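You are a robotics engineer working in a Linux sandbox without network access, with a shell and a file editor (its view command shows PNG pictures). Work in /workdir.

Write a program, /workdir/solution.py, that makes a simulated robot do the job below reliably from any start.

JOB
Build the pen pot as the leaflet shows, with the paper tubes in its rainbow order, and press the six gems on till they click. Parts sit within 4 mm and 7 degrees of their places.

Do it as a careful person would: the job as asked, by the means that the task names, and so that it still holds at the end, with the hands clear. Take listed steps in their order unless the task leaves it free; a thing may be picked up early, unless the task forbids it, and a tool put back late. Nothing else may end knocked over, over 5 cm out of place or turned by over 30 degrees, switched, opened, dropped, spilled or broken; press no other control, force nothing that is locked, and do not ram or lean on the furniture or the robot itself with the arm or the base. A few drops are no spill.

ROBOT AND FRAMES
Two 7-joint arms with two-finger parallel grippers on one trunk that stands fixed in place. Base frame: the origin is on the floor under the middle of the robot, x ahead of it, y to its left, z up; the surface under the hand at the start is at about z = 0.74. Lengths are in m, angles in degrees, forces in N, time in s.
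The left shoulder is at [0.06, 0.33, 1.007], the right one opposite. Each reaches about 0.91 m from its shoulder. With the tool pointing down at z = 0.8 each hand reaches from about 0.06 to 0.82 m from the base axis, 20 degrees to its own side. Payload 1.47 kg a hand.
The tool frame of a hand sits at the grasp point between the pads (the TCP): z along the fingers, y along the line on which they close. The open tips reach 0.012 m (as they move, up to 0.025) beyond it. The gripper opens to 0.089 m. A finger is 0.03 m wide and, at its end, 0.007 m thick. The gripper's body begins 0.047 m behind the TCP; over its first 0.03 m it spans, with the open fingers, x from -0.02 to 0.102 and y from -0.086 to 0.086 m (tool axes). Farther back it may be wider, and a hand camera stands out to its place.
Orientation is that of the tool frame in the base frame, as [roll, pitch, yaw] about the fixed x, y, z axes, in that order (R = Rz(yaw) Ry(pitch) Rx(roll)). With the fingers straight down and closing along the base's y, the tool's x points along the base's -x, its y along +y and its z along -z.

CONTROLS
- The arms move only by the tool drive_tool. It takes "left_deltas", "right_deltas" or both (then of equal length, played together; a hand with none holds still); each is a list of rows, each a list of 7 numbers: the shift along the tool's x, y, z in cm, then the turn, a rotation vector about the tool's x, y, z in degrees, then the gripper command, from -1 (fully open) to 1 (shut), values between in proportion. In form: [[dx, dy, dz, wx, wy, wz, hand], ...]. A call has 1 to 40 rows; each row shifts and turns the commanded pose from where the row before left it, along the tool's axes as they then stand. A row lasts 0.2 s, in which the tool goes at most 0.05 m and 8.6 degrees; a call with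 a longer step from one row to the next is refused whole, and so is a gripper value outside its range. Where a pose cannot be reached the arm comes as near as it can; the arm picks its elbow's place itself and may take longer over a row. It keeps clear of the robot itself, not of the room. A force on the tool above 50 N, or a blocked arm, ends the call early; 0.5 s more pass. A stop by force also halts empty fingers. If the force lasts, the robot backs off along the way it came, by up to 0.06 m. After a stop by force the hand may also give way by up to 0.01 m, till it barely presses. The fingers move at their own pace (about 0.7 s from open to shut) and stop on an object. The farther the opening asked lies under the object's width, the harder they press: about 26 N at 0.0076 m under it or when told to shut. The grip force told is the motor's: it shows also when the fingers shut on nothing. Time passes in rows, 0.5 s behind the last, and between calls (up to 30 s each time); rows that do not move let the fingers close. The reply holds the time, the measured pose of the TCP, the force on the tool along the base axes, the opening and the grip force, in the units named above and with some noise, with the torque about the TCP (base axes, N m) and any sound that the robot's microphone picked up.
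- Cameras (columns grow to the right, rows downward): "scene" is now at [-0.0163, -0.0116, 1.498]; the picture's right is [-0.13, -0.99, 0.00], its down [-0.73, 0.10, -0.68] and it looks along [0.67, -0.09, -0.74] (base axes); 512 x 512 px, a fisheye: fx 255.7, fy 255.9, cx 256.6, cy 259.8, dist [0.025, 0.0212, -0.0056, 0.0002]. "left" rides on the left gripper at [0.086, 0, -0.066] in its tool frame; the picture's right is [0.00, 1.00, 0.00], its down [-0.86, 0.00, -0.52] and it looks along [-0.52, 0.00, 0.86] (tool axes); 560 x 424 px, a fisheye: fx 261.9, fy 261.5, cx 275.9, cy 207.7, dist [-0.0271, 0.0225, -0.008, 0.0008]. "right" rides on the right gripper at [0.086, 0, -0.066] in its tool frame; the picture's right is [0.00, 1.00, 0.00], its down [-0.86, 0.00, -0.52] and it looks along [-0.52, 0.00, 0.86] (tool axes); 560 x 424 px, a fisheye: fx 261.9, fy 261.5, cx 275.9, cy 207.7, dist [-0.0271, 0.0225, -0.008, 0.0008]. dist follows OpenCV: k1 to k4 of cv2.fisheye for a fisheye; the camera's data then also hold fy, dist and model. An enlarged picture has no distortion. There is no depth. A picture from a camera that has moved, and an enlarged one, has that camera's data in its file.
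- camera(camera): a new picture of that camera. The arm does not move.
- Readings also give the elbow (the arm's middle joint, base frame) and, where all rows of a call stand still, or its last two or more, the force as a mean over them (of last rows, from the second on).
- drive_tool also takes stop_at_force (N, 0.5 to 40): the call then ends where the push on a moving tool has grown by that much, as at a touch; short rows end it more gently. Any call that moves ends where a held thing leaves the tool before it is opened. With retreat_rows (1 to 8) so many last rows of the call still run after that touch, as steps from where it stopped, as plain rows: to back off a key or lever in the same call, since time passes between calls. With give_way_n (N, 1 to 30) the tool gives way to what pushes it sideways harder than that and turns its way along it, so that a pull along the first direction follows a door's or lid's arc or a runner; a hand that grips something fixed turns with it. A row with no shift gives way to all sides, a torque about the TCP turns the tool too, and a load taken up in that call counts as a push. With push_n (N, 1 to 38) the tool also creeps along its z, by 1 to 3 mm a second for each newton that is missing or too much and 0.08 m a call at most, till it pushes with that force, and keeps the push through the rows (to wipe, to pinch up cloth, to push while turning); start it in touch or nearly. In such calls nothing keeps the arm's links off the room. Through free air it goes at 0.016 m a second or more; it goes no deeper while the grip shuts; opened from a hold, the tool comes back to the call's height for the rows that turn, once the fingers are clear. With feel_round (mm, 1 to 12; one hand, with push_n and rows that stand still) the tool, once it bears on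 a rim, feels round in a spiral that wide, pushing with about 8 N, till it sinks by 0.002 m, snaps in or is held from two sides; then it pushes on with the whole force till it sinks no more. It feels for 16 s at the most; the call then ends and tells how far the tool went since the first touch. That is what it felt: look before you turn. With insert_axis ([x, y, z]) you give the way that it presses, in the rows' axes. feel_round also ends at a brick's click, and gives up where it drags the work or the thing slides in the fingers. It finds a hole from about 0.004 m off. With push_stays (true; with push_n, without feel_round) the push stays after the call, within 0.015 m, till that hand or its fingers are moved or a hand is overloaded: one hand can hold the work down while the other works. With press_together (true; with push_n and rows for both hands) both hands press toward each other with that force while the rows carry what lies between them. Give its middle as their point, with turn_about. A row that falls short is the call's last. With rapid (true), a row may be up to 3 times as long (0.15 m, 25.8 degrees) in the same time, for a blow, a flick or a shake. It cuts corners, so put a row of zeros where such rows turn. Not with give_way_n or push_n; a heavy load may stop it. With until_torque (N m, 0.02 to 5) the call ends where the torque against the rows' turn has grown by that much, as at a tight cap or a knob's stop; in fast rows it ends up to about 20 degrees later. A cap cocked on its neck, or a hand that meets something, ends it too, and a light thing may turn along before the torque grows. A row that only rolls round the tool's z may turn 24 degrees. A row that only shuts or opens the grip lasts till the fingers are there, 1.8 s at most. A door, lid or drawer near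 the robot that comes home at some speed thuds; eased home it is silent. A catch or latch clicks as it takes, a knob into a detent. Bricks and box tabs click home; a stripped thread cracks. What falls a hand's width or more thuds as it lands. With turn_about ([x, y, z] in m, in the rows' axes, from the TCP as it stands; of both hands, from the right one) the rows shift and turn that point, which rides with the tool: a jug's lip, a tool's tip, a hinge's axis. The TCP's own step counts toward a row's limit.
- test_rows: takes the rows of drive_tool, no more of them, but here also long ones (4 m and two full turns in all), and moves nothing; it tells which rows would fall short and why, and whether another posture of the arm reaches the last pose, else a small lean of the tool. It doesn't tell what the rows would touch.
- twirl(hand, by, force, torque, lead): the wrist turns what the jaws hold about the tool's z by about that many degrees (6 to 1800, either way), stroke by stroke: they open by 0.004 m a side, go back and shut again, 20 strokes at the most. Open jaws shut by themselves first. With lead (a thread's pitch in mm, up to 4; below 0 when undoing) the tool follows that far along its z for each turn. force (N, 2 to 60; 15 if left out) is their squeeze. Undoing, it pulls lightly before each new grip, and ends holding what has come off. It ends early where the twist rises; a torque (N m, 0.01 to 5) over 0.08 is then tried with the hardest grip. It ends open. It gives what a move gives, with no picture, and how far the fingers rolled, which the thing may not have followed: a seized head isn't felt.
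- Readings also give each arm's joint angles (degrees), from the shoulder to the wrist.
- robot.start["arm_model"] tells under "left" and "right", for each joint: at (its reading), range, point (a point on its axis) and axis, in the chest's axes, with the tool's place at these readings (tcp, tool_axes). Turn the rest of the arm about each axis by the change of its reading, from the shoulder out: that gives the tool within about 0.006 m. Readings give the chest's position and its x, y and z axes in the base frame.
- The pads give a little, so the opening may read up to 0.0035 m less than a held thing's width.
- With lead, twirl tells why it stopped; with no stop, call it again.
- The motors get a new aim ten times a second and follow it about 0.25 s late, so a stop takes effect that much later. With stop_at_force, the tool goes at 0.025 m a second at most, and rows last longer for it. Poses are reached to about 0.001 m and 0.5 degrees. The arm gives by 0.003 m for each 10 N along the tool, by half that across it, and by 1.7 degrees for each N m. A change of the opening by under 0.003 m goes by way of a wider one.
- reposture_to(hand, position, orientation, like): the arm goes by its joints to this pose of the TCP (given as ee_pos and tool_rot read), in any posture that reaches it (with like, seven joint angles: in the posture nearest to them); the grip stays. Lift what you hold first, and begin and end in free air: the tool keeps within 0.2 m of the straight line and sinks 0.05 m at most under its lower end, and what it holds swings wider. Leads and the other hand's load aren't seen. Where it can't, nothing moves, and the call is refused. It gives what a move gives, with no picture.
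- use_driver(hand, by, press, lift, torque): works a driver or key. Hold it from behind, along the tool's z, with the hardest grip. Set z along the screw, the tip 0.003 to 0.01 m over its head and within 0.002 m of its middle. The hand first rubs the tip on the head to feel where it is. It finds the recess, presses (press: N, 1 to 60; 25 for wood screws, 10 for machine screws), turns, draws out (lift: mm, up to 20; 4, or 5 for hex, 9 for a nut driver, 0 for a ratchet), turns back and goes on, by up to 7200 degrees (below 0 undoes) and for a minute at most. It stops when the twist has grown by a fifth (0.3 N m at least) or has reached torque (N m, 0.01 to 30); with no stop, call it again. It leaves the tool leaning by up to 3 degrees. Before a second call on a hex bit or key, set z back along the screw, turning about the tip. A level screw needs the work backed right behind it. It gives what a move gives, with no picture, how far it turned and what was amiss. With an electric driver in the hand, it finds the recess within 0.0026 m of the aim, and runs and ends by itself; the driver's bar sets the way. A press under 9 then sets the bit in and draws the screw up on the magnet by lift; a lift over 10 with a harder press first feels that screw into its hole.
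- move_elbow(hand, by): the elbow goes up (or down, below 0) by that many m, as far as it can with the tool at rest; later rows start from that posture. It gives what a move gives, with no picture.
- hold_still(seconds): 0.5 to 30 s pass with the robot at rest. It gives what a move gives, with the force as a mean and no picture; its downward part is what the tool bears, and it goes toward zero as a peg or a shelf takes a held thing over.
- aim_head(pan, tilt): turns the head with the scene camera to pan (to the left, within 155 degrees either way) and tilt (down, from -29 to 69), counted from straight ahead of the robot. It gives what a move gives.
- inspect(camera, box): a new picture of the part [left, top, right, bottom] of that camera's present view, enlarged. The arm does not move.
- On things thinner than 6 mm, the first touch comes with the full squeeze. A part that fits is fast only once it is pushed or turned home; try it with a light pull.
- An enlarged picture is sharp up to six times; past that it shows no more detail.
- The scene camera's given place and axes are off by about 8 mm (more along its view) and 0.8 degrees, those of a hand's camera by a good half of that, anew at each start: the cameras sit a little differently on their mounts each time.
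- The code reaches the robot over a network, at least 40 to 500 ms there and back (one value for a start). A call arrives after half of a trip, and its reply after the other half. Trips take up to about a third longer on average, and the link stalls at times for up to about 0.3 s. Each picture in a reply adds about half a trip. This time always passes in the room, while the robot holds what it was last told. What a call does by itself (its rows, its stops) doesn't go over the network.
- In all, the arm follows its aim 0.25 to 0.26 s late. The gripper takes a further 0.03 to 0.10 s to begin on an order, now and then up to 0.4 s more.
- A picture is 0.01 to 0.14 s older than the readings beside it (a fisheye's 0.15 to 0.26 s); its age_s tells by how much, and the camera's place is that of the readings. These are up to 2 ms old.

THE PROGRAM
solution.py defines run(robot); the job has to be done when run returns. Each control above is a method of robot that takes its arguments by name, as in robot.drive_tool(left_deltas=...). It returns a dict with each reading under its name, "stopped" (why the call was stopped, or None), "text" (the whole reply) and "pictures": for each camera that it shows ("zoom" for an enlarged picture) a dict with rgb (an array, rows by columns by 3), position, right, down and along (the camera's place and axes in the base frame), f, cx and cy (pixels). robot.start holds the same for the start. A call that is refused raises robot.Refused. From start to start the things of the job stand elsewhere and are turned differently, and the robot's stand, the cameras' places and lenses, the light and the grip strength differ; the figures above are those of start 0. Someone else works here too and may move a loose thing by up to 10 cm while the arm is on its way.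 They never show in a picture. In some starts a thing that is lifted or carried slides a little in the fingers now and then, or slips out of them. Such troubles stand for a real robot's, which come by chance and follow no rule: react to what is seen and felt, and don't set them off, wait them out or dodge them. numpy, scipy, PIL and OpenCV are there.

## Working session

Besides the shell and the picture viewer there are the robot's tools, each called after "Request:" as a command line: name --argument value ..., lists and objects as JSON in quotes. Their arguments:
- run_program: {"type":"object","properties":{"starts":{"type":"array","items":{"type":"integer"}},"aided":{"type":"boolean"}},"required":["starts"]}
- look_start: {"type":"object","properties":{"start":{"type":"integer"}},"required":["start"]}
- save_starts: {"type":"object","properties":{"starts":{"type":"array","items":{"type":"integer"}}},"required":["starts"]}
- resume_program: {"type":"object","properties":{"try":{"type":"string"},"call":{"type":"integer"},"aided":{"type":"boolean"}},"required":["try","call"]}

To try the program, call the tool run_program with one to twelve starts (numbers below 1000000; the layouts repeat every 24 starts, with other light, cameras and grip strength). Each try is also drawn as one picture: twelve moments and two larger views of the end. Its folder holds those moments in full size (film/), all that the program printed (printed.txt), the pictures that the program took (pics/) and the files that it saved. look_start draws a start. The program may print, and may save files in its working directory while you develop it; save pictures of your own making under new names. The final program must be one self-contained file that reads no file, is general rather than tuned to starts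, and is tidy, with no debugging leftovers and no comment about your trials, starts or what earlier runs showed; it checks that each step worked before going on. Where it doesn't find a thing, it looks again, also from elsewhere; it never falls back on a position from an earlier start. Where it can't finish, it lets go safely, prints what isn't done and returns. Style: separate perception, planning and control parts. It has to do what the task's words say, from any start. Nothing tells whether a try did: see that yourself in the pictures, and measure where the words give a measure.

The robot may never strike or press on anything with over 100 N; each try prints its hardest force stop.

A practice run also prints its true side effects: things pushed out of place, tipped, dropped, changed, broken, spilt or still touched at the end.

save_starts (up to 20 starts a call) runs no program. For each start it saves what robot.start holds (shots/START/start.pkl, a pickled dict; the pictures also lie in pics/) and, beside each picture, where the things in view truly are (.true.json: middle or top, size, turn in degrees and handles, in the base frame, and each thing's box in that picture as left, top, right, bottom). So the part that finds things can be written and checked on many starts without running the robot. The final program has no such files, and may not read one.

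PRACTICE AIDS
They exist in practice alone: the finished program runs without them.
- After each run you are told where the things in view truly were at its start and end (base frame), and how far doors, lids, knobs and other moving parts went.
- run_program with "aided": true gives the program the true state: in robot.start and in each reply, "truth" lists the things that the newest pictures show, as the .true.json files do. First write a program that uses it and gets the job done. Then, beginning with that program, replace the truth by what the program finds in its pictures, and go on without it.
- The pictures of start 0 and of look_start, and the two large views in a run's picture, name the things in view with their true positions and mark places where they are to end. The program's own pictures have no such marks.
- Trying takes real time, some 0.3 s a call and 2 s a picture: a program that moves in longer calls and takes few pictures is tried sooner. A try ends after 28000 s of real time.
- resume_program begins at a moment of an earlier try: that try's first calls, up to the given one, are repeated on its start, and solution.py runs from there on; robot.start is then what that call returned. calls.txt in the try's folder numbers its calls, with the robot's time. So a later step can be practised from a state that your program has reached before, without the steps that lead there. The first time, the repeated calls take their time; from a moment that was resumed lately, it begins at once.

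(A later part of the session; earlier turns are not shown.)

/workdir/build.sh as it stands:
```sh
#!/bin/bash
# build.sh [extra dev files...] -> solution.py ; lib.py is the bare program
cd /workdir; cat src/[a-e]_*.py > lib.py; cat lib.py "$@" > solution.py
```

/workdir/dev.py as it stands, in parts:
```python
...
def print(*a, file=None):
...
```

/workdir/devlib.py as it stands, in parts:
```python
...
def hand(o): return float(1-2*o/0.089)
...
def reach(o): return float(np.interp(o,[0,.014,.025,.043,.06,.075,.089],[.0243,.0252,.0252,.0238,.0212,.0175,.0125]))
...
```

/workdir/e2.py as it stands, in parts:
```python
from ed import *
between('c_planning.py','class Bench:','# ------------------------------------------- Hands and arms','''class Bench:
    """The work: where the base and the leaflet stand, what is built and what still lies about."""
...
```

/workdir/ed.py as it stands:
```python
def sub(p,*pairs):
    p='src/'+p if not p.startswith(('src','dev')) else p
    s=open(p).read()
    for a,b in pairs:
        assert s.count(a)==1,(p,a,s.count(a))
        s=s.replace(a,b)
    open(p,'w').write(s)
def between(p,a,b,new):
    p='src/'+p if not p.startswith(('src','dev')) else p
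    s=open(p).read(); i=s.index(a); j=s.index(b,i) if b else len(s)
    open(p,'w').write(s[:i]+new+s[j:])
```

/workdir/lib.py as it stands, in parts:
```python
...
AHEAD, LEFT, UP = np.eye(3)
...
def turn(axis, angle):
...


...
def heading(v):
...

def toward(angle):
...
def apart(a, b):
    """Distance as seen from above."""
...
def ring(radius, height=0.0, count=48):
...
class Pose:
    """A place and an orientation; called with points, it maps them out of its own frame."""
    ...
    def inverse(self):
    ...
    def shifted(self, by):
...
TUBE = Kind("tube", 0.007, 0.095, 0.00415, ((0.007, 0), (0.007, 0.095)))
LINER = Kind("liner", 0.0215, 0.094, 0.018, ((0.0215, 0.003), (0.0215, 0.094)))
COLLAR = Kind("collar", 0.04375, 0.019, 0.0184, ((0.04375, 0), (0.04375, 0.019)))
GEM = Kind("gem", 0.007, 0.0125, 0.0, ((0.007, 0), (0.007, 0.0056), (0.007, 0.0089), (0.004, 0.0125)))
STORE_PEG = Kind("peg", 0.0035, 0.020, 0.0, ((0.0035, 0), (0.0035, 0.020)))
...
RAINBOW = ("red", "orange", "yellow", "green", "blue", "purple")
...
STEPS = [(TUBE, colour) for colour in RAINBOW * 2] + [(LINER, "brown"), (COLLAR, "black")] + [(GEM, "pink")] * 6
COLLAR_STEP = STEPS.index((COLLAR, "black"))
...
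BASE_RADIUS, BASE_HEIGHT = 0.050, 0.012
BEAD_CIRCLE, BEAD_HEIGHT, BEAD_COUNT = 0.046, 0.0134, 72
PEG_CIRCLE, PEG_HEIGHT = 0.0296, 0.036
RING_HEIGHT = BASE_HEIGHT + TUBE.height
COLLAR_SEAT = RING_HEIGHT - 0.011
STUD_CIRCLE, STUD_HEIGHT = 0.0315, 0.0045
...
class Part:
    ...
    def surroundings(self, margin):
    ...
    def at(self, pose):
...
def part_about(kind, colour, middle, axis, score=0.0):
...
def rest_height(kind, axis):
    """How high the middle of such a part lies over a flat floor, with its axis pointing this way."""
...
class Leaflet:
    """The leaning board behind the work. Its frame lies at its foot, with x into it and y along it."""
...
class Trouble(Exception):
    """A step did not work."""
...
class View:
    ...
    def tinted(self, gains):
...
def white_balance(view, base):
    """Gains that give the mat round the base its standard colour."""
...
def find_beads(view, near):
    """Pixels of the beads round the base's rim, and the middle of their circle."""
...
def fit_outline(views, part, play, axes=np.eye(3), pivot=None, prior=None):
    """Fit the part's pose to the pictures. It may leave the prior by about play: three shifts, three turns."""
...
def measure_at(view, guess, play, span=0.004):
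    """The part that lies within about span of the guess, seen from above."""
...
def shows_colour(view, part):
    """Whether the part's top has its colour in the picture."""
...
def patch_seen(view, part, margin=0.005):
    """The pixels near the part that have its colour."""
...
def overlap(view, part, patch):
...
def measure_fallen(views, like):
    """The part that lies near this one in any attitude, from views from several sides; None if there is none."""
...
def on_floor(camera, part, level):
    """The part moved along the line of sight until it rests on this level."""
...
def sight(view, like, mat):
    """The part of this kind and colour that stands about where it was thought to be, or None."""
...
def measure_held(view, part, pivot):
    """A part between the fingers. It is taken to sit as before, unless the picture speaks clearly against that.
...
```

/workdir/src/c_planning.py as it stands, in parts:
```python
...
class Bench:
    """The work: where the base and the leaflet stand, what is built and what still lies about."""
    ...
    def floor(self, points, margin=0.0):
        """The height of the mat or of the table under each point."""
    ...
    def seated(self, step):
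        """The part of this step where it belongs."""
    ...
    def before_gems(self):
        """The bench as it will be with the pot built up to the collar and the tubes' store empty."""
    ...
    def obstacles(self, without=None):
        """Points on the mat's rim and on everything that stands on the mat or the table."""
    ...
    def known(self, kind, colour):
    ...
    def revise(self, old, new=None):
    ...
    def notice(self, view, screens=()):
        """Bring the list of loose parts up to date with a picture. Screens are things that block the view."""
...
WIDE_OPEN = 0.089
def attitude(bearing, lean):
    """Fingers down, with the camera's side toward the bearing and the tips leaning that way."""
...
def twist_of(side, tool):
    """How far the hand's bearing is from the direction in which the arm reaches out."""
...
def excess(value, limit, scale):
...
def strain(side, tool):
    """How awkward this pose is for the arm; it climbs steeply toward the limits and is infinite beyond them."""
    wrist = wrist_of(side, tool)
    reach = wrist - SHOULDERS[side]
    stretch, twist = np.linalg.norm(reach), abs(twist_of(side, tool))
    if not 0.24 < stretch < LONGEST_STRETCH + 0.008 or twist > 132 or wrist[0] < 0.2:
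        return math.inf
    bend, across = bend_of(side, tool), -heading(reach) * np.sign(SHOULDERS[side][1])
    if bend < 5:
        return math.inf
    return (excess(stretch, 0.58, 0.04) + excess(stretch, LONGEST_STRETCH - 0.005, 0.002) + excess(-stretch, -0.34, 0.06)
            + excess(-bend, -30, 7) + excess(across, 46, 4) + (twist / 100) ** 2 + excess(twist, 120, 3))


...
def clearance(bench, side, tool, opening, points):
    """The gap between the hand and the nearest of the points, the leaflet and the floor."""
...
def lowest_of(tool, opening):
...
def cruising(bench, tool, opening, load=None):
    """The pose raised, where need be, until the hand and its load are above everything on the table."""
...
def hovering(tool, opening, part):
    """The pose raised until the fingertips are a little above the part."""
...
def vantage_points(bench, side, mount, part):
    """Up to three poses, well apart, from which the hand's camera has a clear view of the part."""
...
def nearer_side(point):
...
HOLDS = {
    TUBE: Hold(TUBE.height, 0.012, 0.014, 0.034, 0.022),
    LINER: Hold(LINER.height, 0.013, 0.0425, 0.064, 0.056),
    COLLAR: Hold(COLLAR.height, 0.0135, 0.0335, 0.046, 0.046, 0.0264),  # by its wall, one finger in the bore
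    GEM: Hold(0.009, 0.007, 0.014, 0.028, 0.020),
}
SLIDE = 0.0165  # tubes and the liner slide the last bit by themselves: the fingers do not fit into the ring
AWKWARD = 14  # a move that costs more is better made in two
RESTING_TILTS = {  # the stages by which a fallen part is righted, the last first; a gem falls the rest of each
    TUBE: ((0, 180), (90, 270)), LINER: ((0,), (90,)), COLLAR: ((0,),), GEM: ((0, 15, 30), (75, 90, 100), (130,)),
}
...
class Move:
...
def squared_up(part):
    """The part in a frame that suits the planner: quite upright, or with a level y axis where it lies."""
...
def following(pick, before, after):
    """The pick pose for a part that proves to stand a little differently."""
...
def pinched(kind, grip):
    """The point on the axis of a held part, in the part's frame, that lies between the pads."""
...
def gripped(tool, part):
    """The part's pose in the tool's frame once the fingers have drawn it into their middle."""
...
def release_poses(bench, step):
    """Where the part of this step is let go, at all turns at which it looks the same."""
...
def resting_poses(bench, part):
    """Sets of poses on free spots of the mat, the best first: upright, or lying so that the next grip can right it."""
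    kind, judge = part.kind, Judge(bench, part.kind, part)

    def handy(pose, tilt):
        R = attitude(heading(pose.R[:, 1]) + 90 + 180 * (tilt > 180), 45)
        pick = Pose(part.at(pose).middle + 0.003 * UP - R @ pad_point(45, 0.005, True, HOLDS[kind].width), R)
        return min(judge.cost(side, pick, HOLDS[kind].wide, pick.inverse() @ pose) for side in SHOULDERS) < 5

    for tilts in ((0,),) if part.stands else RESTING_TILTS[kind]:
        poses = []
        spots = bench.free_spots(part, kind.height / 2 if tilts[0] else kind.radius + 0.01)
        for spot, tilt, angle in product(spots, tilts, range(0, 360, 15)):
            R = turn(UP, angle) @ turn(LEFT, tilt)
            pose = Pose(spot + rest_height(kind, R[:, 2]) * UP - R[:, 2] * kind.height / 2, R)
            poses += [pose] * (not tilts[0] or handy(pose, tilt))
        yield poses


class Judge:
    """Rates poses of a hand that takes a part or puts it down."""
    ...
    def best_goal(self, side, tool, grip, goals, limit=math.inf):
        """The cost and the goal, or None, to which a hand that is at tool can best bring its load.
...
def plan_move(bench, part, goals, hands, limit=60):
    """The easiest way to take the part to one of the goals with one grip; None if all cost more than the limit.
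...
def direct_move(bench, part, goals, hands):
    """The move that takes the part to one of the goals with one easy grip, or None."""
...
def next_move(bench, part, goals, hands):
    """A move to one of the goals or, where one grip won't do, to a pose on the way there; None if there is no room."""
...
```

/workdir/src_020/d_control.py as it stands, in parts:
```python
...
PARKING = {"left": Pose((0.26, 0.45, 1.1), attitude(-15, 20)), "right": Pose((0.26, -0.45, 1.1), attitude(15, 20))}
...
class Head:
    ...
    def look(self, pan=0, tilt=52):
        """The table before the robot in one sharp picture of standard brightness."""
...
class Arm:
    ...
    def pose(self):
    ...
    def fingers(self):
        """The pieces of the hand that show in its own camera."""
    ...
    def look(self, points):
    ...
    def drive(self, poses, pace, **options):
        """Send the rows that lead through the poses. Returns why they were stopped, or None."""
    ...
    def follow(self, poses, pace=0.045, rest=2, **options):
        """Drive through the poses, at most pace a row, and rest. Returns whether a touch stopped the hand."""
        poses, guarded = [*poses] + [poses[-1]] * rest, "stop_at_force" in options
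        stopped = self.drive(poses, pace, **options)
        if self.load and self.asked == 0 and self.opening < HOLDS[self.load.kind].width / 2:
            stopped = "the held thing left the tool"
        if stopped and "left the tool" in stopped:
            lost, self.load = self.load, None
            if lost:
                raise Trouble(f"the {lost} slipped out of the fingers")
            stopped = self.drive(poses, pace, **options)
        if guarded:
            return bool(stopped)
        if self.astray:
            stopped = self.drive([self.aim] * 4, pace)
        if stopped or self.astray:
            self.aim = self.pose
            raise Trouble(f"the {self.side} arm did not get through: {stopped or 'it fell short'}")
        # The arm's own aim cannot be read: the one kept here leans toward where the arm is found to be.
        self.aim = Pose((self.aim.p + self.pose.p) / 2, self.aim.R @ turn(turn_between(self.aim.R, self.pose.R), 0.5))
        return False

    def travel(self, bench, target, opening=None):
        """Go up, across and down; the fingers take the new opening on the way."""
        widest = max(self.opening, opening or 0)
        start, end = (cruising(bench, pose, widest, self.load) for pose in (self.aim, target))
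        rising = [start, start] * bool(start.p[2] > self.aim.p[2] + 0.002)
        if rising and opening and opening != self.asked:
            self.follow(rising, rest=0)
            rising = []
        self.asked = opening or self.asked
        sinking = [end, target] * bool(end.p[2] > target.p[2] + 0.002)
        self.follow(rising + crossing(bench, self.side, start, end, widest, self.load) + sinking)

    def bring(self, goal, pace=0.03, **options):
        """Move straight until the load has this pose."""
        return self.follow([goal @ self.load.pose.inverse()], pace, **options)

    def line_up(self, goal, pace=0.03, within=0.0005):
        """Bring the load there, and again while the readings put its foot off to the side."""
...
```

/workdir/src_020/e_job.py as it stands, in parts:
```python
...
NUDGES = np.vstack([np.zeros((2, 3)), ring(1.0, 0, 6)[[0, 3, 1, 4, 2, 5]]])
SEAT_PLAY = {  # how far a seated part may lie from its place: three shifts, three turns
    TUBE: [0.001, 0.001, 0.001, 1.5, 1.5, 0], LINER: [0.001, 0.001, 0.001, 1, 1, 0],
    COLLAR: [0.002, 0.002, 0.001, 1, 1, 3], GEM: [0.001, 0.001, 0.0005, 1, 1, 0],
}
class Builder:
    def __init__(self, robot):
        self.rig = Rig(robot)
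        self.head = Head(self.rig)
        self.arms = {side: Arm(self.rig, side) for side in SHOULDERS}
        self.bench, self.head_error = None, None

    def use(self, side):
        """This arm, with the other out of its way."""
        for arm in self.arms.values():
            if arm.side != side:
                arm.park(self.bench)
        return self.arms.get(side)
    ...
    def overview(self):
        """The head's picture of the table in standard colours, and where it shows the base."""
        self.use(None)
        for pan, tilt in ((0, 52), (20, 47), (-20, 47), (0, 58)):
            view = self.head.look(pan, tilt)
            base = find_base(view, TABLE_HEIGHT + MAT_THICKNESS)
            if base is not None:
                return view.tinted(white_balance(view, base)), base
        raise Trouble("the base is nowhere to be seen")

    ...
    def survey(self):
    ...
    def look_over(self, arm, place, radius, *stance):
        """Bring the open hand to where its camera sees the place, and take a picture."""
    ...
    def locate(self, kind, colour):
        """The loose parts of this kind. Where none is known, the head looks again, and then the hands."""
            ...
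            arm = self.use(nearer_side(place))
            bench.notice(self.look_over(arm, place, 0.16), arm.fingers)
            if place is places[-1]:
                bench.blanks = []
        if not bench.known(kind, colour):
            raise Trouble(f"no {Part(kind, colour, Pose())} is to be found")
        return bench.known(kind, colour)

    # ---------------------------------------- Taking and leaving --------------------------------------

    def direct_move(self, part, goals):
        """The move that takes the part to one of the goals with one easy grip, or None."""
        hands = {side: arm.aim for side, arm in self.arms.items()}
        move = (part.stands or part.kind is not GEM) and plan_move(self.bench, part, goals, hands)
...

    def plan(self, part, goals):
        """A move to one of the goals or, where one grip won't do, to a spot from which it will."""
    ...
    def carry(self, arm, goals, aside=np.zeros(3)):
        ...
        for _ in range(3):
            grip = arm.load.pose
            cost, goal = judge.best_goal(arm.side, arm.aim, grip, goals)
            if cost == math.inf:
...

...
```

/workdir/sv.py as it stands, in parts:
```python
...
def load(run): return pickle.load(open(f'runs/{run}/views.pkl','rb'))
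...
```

```bash
cd /workdir && cat > e3.py <<'E'
from ed import *
sub('c_planning.py',
('TUBE: ((0, 180), (90, 270))','TUBE: ((0, 180), (90,))'),
('''    def handy(pose, tilt):
        R = attitude(heading(pose.R[:, 1]) + 90 + 180 * (tilt > 180), 45)''','''    def handy(pose):
        R = attitude(heading(pose.axis) + 180, 45)'''),
('handy(pose, tilt))','handy(pose))'))
sub('d_control.py',
('''        if guarded:
            return bool(stopped)
''','''        if guarded and stopped:
            return True
'''),
('''    def bring(self, goal''','''    def reach(self, target, pace, **options):
        """Move straight there, and again while the readings put the hand off. Returns whether a touch stopped it."""
        for _ in range(3):
            if self.follow([target], pace, **options):
                return True
            if np.linalg.norm(self.pose.p - target.p) < 0.0012:
                break
        return False

    def bring(self, goal'''),
('''        self.asked = opening
        self.follow([self.aim], rest=1)
''','''        self.asked = opening
        self.drive([self.aim] * 2, 1)
'''),
)
sub('e_job.py',
('''        self.bench, self.head_error = None, None
''','''        self.bench, self.head_error = None, None
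        self.step, self.taken = 0, None  # the step in hand, and its part as it lay

    @property
    def hands(self):
        return {side: arm.aim for side, arm in self.arms.items()}
'''),
('''                return view.tinted(white_balance(view, base)), base
''','''                view = view.tinted(white_balance(view, base))
                beads, centre = find_beads(view, base)
                return view, centre if len(beads) > BEAD_COUNT / 3 else base
'''),
)
between('e_job.py','    # ---------------------------------------- Taking and leaving',None,'''    def glance(self, part, goals):
        """Look at the part's neighbourhood from above. Returns the part as it is seen from there."""
        bench, wide = self.bench, HOLDS[part.kind].wide
        move = direct_move(bench, part, goals, self.hands)
        arm = self.use(move.side if move else nearer_side(part.middle))
        if move:
            arm.travel(bench, cruising(bench, move.pick, wide), wide)
            view = arm.look(part.pose.p + ring(0.14))
        else:
            view = self.look_over(arm, part.middle, 0.14)
        bench.notice(view, arm.fingers)
        near = [other for other in bench.known(part.kind, part.colour) if apart(other.middle, part.middle) < 0.12]
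        return min(near or [part], key=lambda other: apart(other.middle, part.middle))

    def examine(self, part):
        """Measure a part that may lie in any way, from several sides. Returns None where it is not there."""
        side = nearer_side(part.middle)
        arm, views = self.use(side), []
        for tool in vantage_points(self.bench, side, arm.mount, part):
            arm.travel(self.bench, tool, WIDE_OPEN)
            views.append(arm.look(part.surroundings(0.025)))
        return measure_fallen(views, part) if views and part.kind is not COLLAR else None

    # ---------------------------------------- Taking and leaving --------------------------------------

    def choose(self):
        """The step to do next and the part for it: in order and the easiest first, but none that is hemmed in."""
        bench = self.bench
        for step in bench.steps_due:
            goals = release_poses(bench, step)
            parts = [part for part in self.locate(*STEPS[step])
                     if all(apart(part.middle, other.middle) > 0.015 for other in bench.hemmed_in)]

            def effort(part):
                move = direct_move(bench, part, goals, self.hands)
                return (move.cost if move else AWKWARD) + AWKWARD * (part.score < 0.3)

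            if parts:
                return step, min(parts, key=effort) if len(parts) > 1 else parts[0]
        bench.hemmed_in = []
        return self.choose()

    def approach(self, part, goals):
        """Come over the part until a close look agrees with the plan. Returns the part and the move."""
        bench, wide = self.bench, HOLDS[part.kind].wide
        part, examined = self.glance(part, goals), False
        for _ in range(5):
            move, seen = (examined or part.stands) and next_move(bench, part, goals, self.hands), None
            if move:
                arm = self.use(move.side)
                arm.travel(bench, hovering(move.pick, wide, part), wide)
                view = arm.look(part.surroundings(0.016))
                if examined and overlap(view, part, patch_seen(view, part)) > 0.4:
                    return part, move
                seen = sight(view, part, bench.mat)
            elif examined:
                bench.hemmed_in.append(part)
                raise Trouble(f"there is no room to take the {part}")
            examined, seen = not seen, seen or self.examine(part)
            bench.revise(part, seen)
            if not seen:
                bench.blanks.append(part)
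                raise Trouble(f"the {part} is not where it was seen")
            before, after, part = squared_up(part), squared_up(seen), seen
            if not examined and apart(before.middle, after.middle) < 0.005 and before.pose.axis @ after.pose.axis > 0.996:
                return part, replace(move, pick=following(move.pick, before, after))
        raise Trouble(f"the {part} does not stay put")

    def fetch(self, part, goals):
        """Take the part. Returns the arm and the goals that it can be brought to."""
        part, move = self.approach(part, goals)
        arm, hold = self.arms[move.side], HOLDS[part.kind]
        self.bench.tried.append(move)
        if arm.reach(move.pick, 0.005, stop_at_force=6):
            raise Trouble(f"the fingers met something on their way to the {part}")
        arm.grip(0)
        self.bench.revise(part)
        if abs(arm.opening - hold.width) > 0.0035 or arm.pose.p[2] > move.pick.p[2] + 0.003:
            arm.grip(hold.wide)
            raise Trouble(f"the fingers did not close on the {part} as they should")
        arm.load, self.taken = part.at(gripped(arm.pose, part)), squared_up(part)
        if part.kind is TUBE and part.stands:
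            self.bench.pegs.append(Part(STORE_PEG, "", part.pose))
        return arm, move.goals

    def check_load(self, arm):
        """Measure how the load sits in the fingers."""
        held = arm.held
        view = arm.look(held.surroundings(0.012))
        seen = measure_held(view, held, held.pose(pinched(held.kind, arm.load.pose)))
        if seen.score > 0.45:
            arm.load = seen.at(view.tool.inverse() @ seen.pose)

    def goal_for(self, arm, goals):
        """The handiest of the goals for the load as it is held, or None. Each grip is a little deeper or shallower."""
        judge = Judge(self.bench, arm.load.kind, None)
        ways = [judge.best_goal(arm.side, arm.aim.shifted(0), arm.load.pose.shifted(slack * UP), goals)
                for slack in (0, 0.002)]
        return min(ways, key=lambda way: way[0])[1]

    def carry(self, arm, goals, aside=np.zeros(3)):
        """Bring the load over one of the goals, or this much beside it, and return that goal."""
        for _ in range(3):
            grip, goal = arm.load.pose, self.goal_for(arm, goals)
            if not goal:
                break
            arm.travel(self.bench, cruising(self.bench, goal.shifted(aside) @ grip.inverse(), arm.opening, arm.load))
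            self.check_load(arm)
            if np.abs(arm.load.hull - arm.load.at(grip).hull).max() < 0.003:
                return goal
        raise Trouble(f"the {arm.load} sits badly in the fingers")

    def let_go(self, arm):
        """Open the fingers and lift them off. Returns the part as it was held."""
        part, arm.load = arm.held, None
        arm.grip(HOLDS[part.kind].loose)
        arm.rise(0.04)
        return part

    def put_down(self, arm, goal):
        """Lower the load till it, or a fingertip, touches; let go, and note where it has come to rest."""
        arm.bring(goal.shifted(0.025 * UP))
        arm.bring(goal.shifted(-0.008 * UP), 0.002, stop_at_force=3)
        part = self.let_go(arm)
        if part.pose.tilt > 170 or part.pose.tilt < 45:
            part = part_about(part.kind, part.colour, part.middle, UP, 1.0)
            part = sight(arm.look(part.surroundings(0.03)), part, self.bench.mat) or part
        self.bench.revise(None, part)

    def set_down(self, arm, goals):
        self.put_down(arm, self.carry(arm, goals))

    def empty_hands(self):
        """Put what the hands hold on a free spot or, failing that, back where it was."""
        for arm in self.arms.values():
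            for goals in resting_poses(self.bench, self.taken) if arm.load else ():
                with suppress(Trouble):
                    if arm.load:
                        self.set_down(arm, goals)
            if arm.load:
                arm.travel(self.bench, cruising(self.bench, self.bench.tried[-1].pick, arm.opening, arm.load))
                self.put_down(arm, self.bench.tried[-1].pick @ arm.load.pose)

    # ------------------------------------------- Building ---------------------------------------------

    def lower(self, arm, goal, rise, force):
        """Lower the load from this far over the goal, trying a little to each side while it is held up."""
        for way in NUDGES:
            aim = goal.shifted(0.0015 * way)
            arm.line_up(aim.shifted(rise * UP), 0.004)
            arm.bring(aim.shifted(-0.001 * UP), 0.005, stop_at_force=force)
            if arm.held.pose.p[2] < goal.p[2] + 0.0025:
                return
            arm.rise(goal.p[2] + rise - arm.held.pose.p[2])
            self.check_load(arm)
        raise Trouble(f"the {arm.load} will not go down")

    def verify(self, arm, step):
        """Look whether the part of this step sits where it belongs, and if so count it as built."""
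        expected = self.bench.seated(step)
        view = arm.look(expected.surroundings(0.01))
        seen = measure_at(view, expected, SEAT_PLAY[expected.kind], 0.003)
        good = seen.score > 0.5 and np.linalg.norm(seen.top - expected.top) < 0.004 and shows_colour(view, seen)
        if good:
            self.bench.built[step] = seen
        return good

    def leave_in_place(self, arm):
        part = self.let_go(arm)
        if not self.verify(arm, self.step):
            raise Trouble(f"the {part} is not in its place")

    def fit_tube(self, arm, goals):
        """Come in from outside the ring, so as not to land on a neighbour, and go down on the peg."""
        outward = 0.013 * toward(heading(goals[0].p - self.bench.base.p))
        rise = PEG_HEIGHT - BASE_HEIGHT - SLIDE + 0.005
        goal = self.carry(arm, goals, outward)
        arm.bring(goal.shifted(outward + rise * UP))
        self.lower(arm, goal, rise, 4)
        self.leave_in_place(arm)

    def fit_liner(self, arm, goals):
        self.lower(arm, self.carry(arm, goals), TUBE.height - SLIDE + 0.006, 6)
        self.leave_in_place(arm)

    def fit_collar(self, arm, goals):
        self.lower(arm, self.carry(arm, goals), RING_HEIGHT - COLLAR_SEAT + 0.005, 8)
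        self.leave_in_place(arm)

    def check_collar(self, arm):
        """The collar has some play on the tubes, so it is measured anew for each gem."""
        collar = self.bench.built[COLLAR_STEP]
        view = arm.look(collar.surroundings(0.006))
        seen = fit_outline([view], collar, [0.002, 0.002, 0.0003, 0.3, 0.3, 1.5])
        if seen.score < 0.35 and not shows_colour(view, collar):
            raise Trouble("the collar is not in its place")
        if seen.score > 0.35:
            collar.pose = seen.pose

    def fit_gem(self, arm, goals):
        """Press the gem on its stud. One that stays on top of the stud tells by that how deep it sits in the hand."""
        snaps = self.rig.snaps
        goal = self.carry(arm, goals, 0.034 * UP)
        for way in NUDGES:
            self.check_collar(arm)
            aim = Pose(self.bench.seated(self.step).pose.p + 0.0012 * way, goal.R)
            arm.bring(aim.shifted(0.012 * UP))
            arm.line_up(aim.shifted((STUD_HEIGHT + 0.0015) * UP), 0.003)
            touched = arm.bring(aim.shifted(-0.009 * UP), 0.001, stop_at_force=7)
            if self.rig.snaps > snaps:
                self.leave_in_place(arm)
                return
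            contact = arm.pose
            arm.rise(0.03)
            self.check_load(arm)
            gem = arm.load.at(contact @ arm.load.pose)
            if touched and abs(gem.pose.p[2] - aim.p[2] - STUD_HEIGHT) > 0.001:
                gem = on_floor(contact @ arm.mount, gem, aim.p[2] + STUD_HEIGHT)
                arm.load = gem.at(contact.inverse() @ gem.pose)
        raise Trouble("the gem will not click on")

    def gem_in_the_way(self):
        """A gem that the pot, once it stands, would keep the hands from; or None."""
        later = self.bench.before_gems()
        goals = release_poses(later, COLLAR_STEP + 1)
        near = [gem for gem in later.loose if apart(gem.middle, later.base.p) < 0.13]
        return next((gem for gem in near if not plan_move(later, gem, goals, PARKING, 6)), None)

    def go_on(self):
        """Bring one part to its place, or a stage nearer to it."""
        gem = not self.bench.built and len(self.bench.tried) < 5 and self.gem_in_the_way()
        if gem:
            self.set_down(*self.fetch(gem, []))
            return
        self.step, part = self.choose()
        goals = release_poses(self.bench, self.step)
        arm, reachable = self.fetch(part, goals)
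        fit = {TUBE: self.fit_tube, LINER: self.fit_liner, COLLAR: self.fit_collar, GEM: self.fit_gem}[part.kind]
        (fit if reachable is goals else self.set_down)(arm, reachable)

    def recover(self):
        """Empty the hands, see whether the part has come to its place after all, and look at the table afresh."""
        self.empty_hands()
        self.use(None)
        if self.step in self.bench.steps_left:
            top = self.bench.seated(self.step).top
            arm = self.use(nearer_side(top))
            self.look_over(arm, top, 0.05, 0, 10)
            self.verify(arm, self.step)
        self.survey()

    @property
    def steps_left(self):
        return self.bench.steps_left if self.bench else range(len(STEPS))

    def build(self):
        """Work through the steps; give up after many goes in a row that build nothing in."""
        goes, troubled = 0, False
        while self.steps_left and goes < 24:
            goes, before = goes + 1, len(self.steps_left)
            try:
                (self.set_up if self.head_error is None else self.recover if troubled else self.go_on)()
                troubled = False
            except Trouble as trouble:
                print(f"{trouble}; trying again")
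                troubled = True
            if len(self.steps_left) < before:
                goes, self.bench.tried = 0, []

    def stand_back(self):
        with suppress(Trouble):
            self.empty_hands()
        with suppress(Trouble):
            self.use(None)


def run(robot):
    builder = Builder(robot)
    builder.build()
    builder.stand_back()
    if builder.steps_left:
        print("Not done: " + ", ".join(str(Part(*STEPS[step], Pose())) for step in builder.steps_left))
    else:
        print("The pen pot is built.")
''')
sub('e_job.py',('arm.aim.shifted(0),','arm.aim,'))
E
python e3.py && ./build.sh && cat > test_plan.py <<'E'
from tl import *
import json
def world(s):
    t=json.load(open(f'shots/{s}/pics/000_scene.true.json'))['things']
    tb=np.array([x['centre'] for x in t if x['name']=='paper tube']); b=np.array([tb[:,0].min()+.005,(tb[:,1].max()+tb[:,1].min())/2,.748])
    B=Bench(Pose(b),Leaflet(Pose(b+[.175,0,-.008]),.23)); n=0
    for x in t:
        k={'paper tube':TUBE,'card liner':LINER,'stud collar':COLLAR,'press-on gem':GEM}[x['name']]
        col={LINER:'brown',COLLAR:'black',GEM:'pink'}.get(k) or RAINBOW[n//2]; n+=k is TUBE
        B.loose.append(Part(k,col,Pose([*x['centre'][:2],x['foot_top_z'][0]],turn(UP,x['yaw'])),1))
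    return B
def lean(p): return np.degrees(np.arctan2(p.R[2,0],-p.R[2,2]))
def desc(side,p): return f'{side[0]}{twist_of(side,p):.0f}/{lean(p):.0f}'
def advance(B,n):
    for step in range(n):
        k,c=STEPS[step]; ps=B.known(k,c)
        if ps:
            B.revise(ps[0])
            if k is TUBE: B.pegs.append(Part(STORE_PEG,'',ps[0].pose))
        B.built[step]=B.seated(step)
def chain(B,p,step):
    out=[]; hands=dict(PARKING); B.loose.append(p); T=0
    for stage in range(5):
        goals=release_poses(B,step); t=time.time(); m=next_move(B,p,goals,hands); T=max(T,time.time()-t)
        if not m: out.append('NONE'); break
        g=gripped(m.pick,p); cost,goal=Judge(B,p.kind,p).best_goal(m.side,m.pick,g,m.goals)
        if not goal: out.append('NOGOAL'); break
        pl=goal@g.inverse(); drop=max(B.mat-lowest_of(pl,HOLDS[p.kind].loose),0)
        out.append(f'{desc(m.side,m.pick)}>{desc(m.side,pl)[1:]} t{goal.tilt:.0f} d{drop*1000:.0f}({m.cost:.1f})')
        if m.goals is goals: break
        t=goal.tilt; t=0 if t<53 or (t>170 and p.kind is TUBE) else 90 if t<118 else 130
        ax=turn(UP,heading(goal.axis))@turn(LEFT,t)@UP; mid=p.at(goal).middle; mid[2]=B.mat+rest_height(p.kind,ax)
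        q=part_about(p.kind,p.colour,mid,ax,1); B.revise(p,q); p=q
    else: out.append('LOOP')
    return out,T
if __name__=='__main__':
  mode=sys.argv[1]; rng=np.random.default_rng(int(sys.argv[3]) if len(sys.argv)>3 else 0)
  for trial in range(int(sys.argv[2])):
    s=trial%12; B=world(s)
    step={'gem':rng.integers(14,20),'edge':rng.integers(14,20),'tube':rng.integers(0,12),'liner':12,'stand':rng.integers(14,20)}[mode]; advance(B,step); k,c=STEPS[step]
    if k is not GEM:
        o=B.known(k,c)[0]; B.revise(o)
        if k is TUBE: B.pegs.append(Part(STORE_PEG,'',o.pose))
    while True:
        tilt=rng.choice([90,90,130,130,180]) if mode=='gem' else 0 if mode=='stand' else 90
        ax=turn(UP,rng.uniform(0,360))@turn(LEFT,tilt)@UP
        mid=B.base([rng.uniform(-.225,.14),rng.uniform(-.42,.42),0]) if k is not TUBE else o.pose.p+rng.uniform(0,.8)*(B.base.p-o.pose.p)+[*rng.normal(0,.04,2),0]
        mid[2]=B.floor(mid)+rest_height(k,ax)
        if mode=='edge':
            tilt=rng.uniform(35,60); ax=turn(LEFT,-tilt)@UP; mid=B.base([-.19-.009,rng.uniform(-.38,.38),0]); mid[2]=B.mat-.008+rest_height(k,ax)
        p=part_about(k,c,mid,ax,1)
        if mode=='edge' or (np.linalg.norm(p.pose(k.shell)[:,None]-B.obstacles()[None],axis=2).min()>0.004 and apart(p.pose(k.shell),B.base.p).min()>.052 and np.ptp(B.floor(p.hull))==0 and B.leaflet.clearance(p.hull).min()>0): break
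    out,T=chain(B,p,step)
    print(s,step,(mid-B.base.p)[:2]*1000,f't{tilt:.0f} h{heading(ax):.0f}',' | '.join(out),f'{T:.1f}s',flush=True)
E
(python test_plan.py gem 24 > o1.txt 2>&1 &  python test_plan.py tube 24 > o2.txt 2>&1; wait); cat o1.txt o2.txt
```

```text
Traceback (most recent call last):
  File "/workdir/test_plan.py", line 53, in <module>
    out,T=chain(B,p,step)
          ~~~~~^^^^^^^^^^
  File "/workdir/test_plan.py", line 24, in chain
    goals=release_poses(B,step); t=time.time(); m=next_move(B,p,goals,hands); T=max(T,time.time()-t)
                                                  ~~~~~~~~~^^^^^^^^^^^^^^^^^
  File "/workdir/lib.py", line 1371, in next_move
    for poses in resting_poses(bench, part):
                 ~~~~~~~~~~~~~^^^^^^^^^^^^^
  File "/workdir/lib.py", line 1298, in resting_poses
    poses += [pose] * (not tilts[0] or handy(pose))
             ~~~~~~~^~~~~~~~~~~~~~~~~~~~~~~~~~~~~~~
TypeError: can't multiply sequence by non-int of type 'numpy.bool'
0 6 [ -26.4 -123.7] t90 h15 r5/0>69/90 t0 d0(4.0) | r7/12>-7/12 t0 d0(1.0) 0.7s
Traceback (most recent call last):
  File "/workdir/test_plan.py", line 53, in <module>
    out,T=chain(B,p,step)
          ~~~~~^^^^^^^^^^
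  File "/workdir/test_plan.py", line 24, in chain
    goals=release_poses(B,step); t=time.time(); m=next_move(B,p,goals,hands); T=max(T,time.time()-t)
                                                  ~~~~~~~~~^^^^^^^^^^^^^^^^^
  File "/workdir/lib.py", line 1371, in next_move
    for poses in resting_poses(bench, part):
                 ~~~~~~~~~~~~~^^^^^^^^^^^^^
  File "/workdir/lib.py", line 1298, in resting_poses
    poses += [pose] * (not tilts[0] or handy(pose))
             ~~~~~~~^~~~~~~~~~~~~~~~~~~~~~~~~~~~~~~
TypeError: can't multiply sequence by non-int of type 'numpy.bool'
```

```bash
cd /workdir && python - <<'E'
from ed import *
sub('c_planning.py',
('''            poses += [pose] * (not tilts[0] or handy(pose))
''','''            if not tilts[0] or handy(pose):
                poses.append(pose)
'''),
('''+ (twist / 100) ** 2 + excess(twist, 120, 3))''','''+ (twist / 100) ** 2 + excess(twist, 120, 3)
            + excess(180 - tool.tilt, 50, 12))'''))
E
./build.sh; (python test_plan.py gem 24 > o1.txt 2>&1 &  python test_plan.py tube 24 > o2.txt 2>&1; wait); cat o1.txt o2.txt
```

```text
0 19 [ 71.8 346.7] t90 h6 l13/15>-2/15 t90 d0(1.8) | r-63/-5>-69/55 t30 d0(3.3) | r-8/-0>-79/-0 t0 d0(4.9) 2.0s
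1 14 [116.3 265.3] t130 h-164 l25/20>59/-10 t100 d0(2.3) | l-119/-5>-77/55 t30 d0(5.0) | r-1/18>7/18 t0 d0(2.3) 3.1s
2 18 [-160.9  305.1] t130 h-97 l-87/-25>-17/5 t100 d0(2.7) | r-85/-5>-75/55 t30 d0(3.8) | r1/6>2/6 t0 d0(1.3) 4.0s
3 14 [ -0.4 -97.7] t90 h-127 r29/30>5/15 t75 d0(10.7) | l-110/-5>-82/55 t30 d0(5.0) | r-25/18>2/18 t0 d0(2.1) 3.1s
4 18 [ 12.4 158.3] t180 h-113 l-98/0>-78/50 t130 d2(13.5) | r39/5>62/-25 t100 d0(2.8) | l-53/-5>-73/55 t30 d0(4.2) | l3/6>43/6 t0 d0(2.6) 4.6s
5 18 [-111.8  -11.9] t130 h-171 l39/30>7/0 t100 d0(10.5) | r121/-5>74/55 t30 d0(5.5) | l18/6>54/6 t0 d0(2.1) 3.7s
6 18 [ -16.4 -149.6] t180 h129 NONE 3.0s
7 18 [-142.1  103.5] t130 h-40 l-0/0>-75/30 t100 d0(2.9) | l-74/-5>-77/55 t30 d0(3.8) | r-16/6>-2/6 t0 d0(1.8) 3.0s
8 16 [-137.6  316.2] t180 h-77 l-80/-5>-86/45 t130 d0(4.6) | l-84/-25>-33/5 t100 d0(2.6) | l-32/-5>-73/55 t30 d0(3.2) | l-12/-0>-62/-0 t0 d0(2.0) 4.2s
9 14 [  65.7 -226.3] t130 h162 NONE 1.1s
10 14 [-152.2  371.4] t180 h-118 l-106/5>-82/55 t130 d0(5.7) | l-80/-30>-36/-0 t100 d0(3.0) | l-35/-5>-71/55 t30 d0(2.9) | r-28/6>8/6 t0 d0(1.6) 3.9s
11 15 [113.4 -50.1] t90 h-134 r23/15>-1/0 t75 d0(2.0) | l-105/-5>-72/55 t30 d0(4.6) | r-27/6>1/6 t0 d0(1.6) 3.9s
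0 16 [-73.7 197. ] t130 h-77 l-54/-5>-47/25 t100 d0(2.7) | r-108/-5>-69/55 t30 d0(4.5) | r67/18>40/18 t0 d0(2.6) 4.1s
1 17 [ 41.1 359. ] t180 h41 l43/0>71/50 t130 d0(2.9) | l70/-25>71/5 t100 d0(3.0) | l69/-5>71/55 t30 d0(3.9) | l10/6>1/6 t0 d0(1.6) 4.1s
2 18 [ 99.8 270.8] t180 h-10 l-0/10>76/60 t130 d0(3.5) | l75/-25>61/5 t100 d0(2.9) | l59/-5>77/55 t30 d0(3.2) | l15/6>64/6 t0 d0(2.2) 3.7s
3 15 [-127.9   32.7] t180 h-28 r114/10>105/-40 t130 d9(20.8) | r-73/-25>6/5 t100 d0(3.1) | l69/-5>75/55 t30 d0(3.5) | l59/18>24/18 t0 d0(2.8) 4.5s
4 18 [42.2 96.1] t180 h15 NONE 1.7s
5 17 [-37.8 360.4] t90 h-87 l-94/-5>-73/55 t30 d0(3.8) | l-11/6>-8/6 t0 d0(1.5) 1.3s
6 14 [-99.3 -58.5] t180 h24 NONE 4.7s
7 19 [  99.2 -230.3] t130 h87 r83/-25>34/5 t100 d0(3.6) | r33/-5>75/55 t30 d0(3.1) | r-17/-0>-90/-0 t0 d0(4.8) 3.8s
8 15 [-22.8 260.2] t90 h-149 l35/0>64/-15 t75 d0(1.6) | l-116/-5>-74/55 t30 d0(5.0) | l48/-0>60/-0 t0 d0(2.2) 4.1s
9 14 [  3.7 385.6] t130 h-65 l-74/0>-72/30 t100 d0(3.3) | l-71/-5>-73/55 t30 d0(3.3) | l-41/12>-4/12 t0 d0(2.0) 3.3s
10 16 [  84.6 -297.8] t130 h-146 NONE 1.5s
11 18 [-73.4 277. ] t180 h-64 l-55/0>-81/50 t130 d0(2.8) | l-79/-25>-17/5 t100 d0(2.6) | l-17/-5>-72/55 t30 d0(3.2) | r-27/6>-4/6 t0 d0(1.6) 5.3s
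0 6 [ -26.4 -123.7] t90 h15 r5/-5>69/85 t0 d0(13.4) | r7/12>-7/12 t0 d0(1.0) 0.9s
1 11 [-26.2  69.7] t90 h-164 NONE 0.9s
2 6 [ -26.1 -133. ] t90 h-97 r-108/-10>63/80 t0 d0(11.9) | r1/12>-13/12 t0 d0(0.9) 1.3s
3 5 [  31.9 -229.1] t90 h10 r-2/0>32/-0 t90 d0(7.4) | r32/-20>70/70 t0 d0(6.1) | r53/24>-2/24 t0 d0(3.0) 3.4s
4 9 [104.7 155.4] t90 h82 NONE 0.3s
5 3 [  10.4 -117.6] t90 h-44 NONE 0.7s
6 10 [ -1.2 168.6] t90 h-18 l-6/-10>73/80 t0 d0(9.6) | l-4/6>0/6 t0 d0(0.8) 0.6s
7 2 [ -3.1 180.1] t90 h41 NONE 1.4s
8 1 [25.2 74.1] t90 h-7 l15/-5>-3/-5 t90 d0(3.0) | r-80/-15>76/75 t0 d0(8.2) | r-2/6>-5/6 t0 d0(0.8) 4.5s
9 4 [  32.1 -167.8] t90 h96 NONE 0.6s
10 9 [ 40.3 204.7] t90 h-139 l65/-15>-73/75 t180 d0(9.6) | l5/-0>14/-0 t0 d0(1.2) 0.9s
11 1 [60.3 85. ] t90 h45 l68/-20>-67/70 t0 d0(8.2) | l-4/6>3/6 t0 d0(0.9) 1.8s
0 0 [35.7 84.5] t90 h124 NONE 0.6s
1 3 [  48.3 -138.8] t90 h-103 r63/-5>63/85 t180 d0(12.1) | r1/12>-9/12 t0 d0(0.9) 0.8s
2 8 [  -4.7 -157.9] t90 h-7 r-17/-10>63/80 t0 d0(9.0) | r1/12>-12/12 t0 d0(0.9) 1.2s
3 6 [  19.2 -145.5] t90 h115 r99/-15>66/-15 t90 d0(5.5) | r60/-25>70/65 t0 d0(5.9) | l23/18>7/18 t0 d0(1.7) 2.3s
4 11 [-23.8 260.9] t90 h-14 l-6/-5>65/85 t0 d0(12.7) | l34/18>0/18 t0 d0(1.9) 0.9s
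5 8 [  22.8 -254.7] t90 h179 r-11/10>-7/10 t90 d0(1.3) | r-7/-20>64/70 t180 d0(7.2) | r33/18>-3/18 t0 d0(1.9) 2.3s
6 0 [-50.7  85. ] t90 h-2 l20/5>-0/5 t90 d0(5.7) | l-0/-15>73/75 t0 d0(6.7) | l-4/6>0/6 t0 d0(0.8) 3.6s
7 11 [ 89.7 193.2] t90 h-73 l-53/-15>-95/75 t0 d0(11.2) | r-27/12>-13/12 t0 d0(1.2) 1.1s
8 6 [ -56.8 -131.5] t90 h-56 r91/-20>76/70 t180 d0(7.2) | r-2/6>-10/6 t0 d0(0.8) 3.6s
9 6 [ -44.8 -157.4] t90 h141 r-62/35>-94/-55 t0 d0(6.4) | l14/12>7/12 t0 d0(1.2) 1.6s
10 3 [ 46.6 -73.8] t90 h44 r30/0>22/0 t90 d0(21.4) | r18/-15>82/75 t0 d0(6.6) | r19/6>-9/6 t0 d0(0.8) 2.4s
11 7 [-128.2  -61.2] t90 h-168 l-122/-15>-67/75 t0 d0(12.8) | l-4/6>1/6 t0 d0(0.8) 3.3s
```

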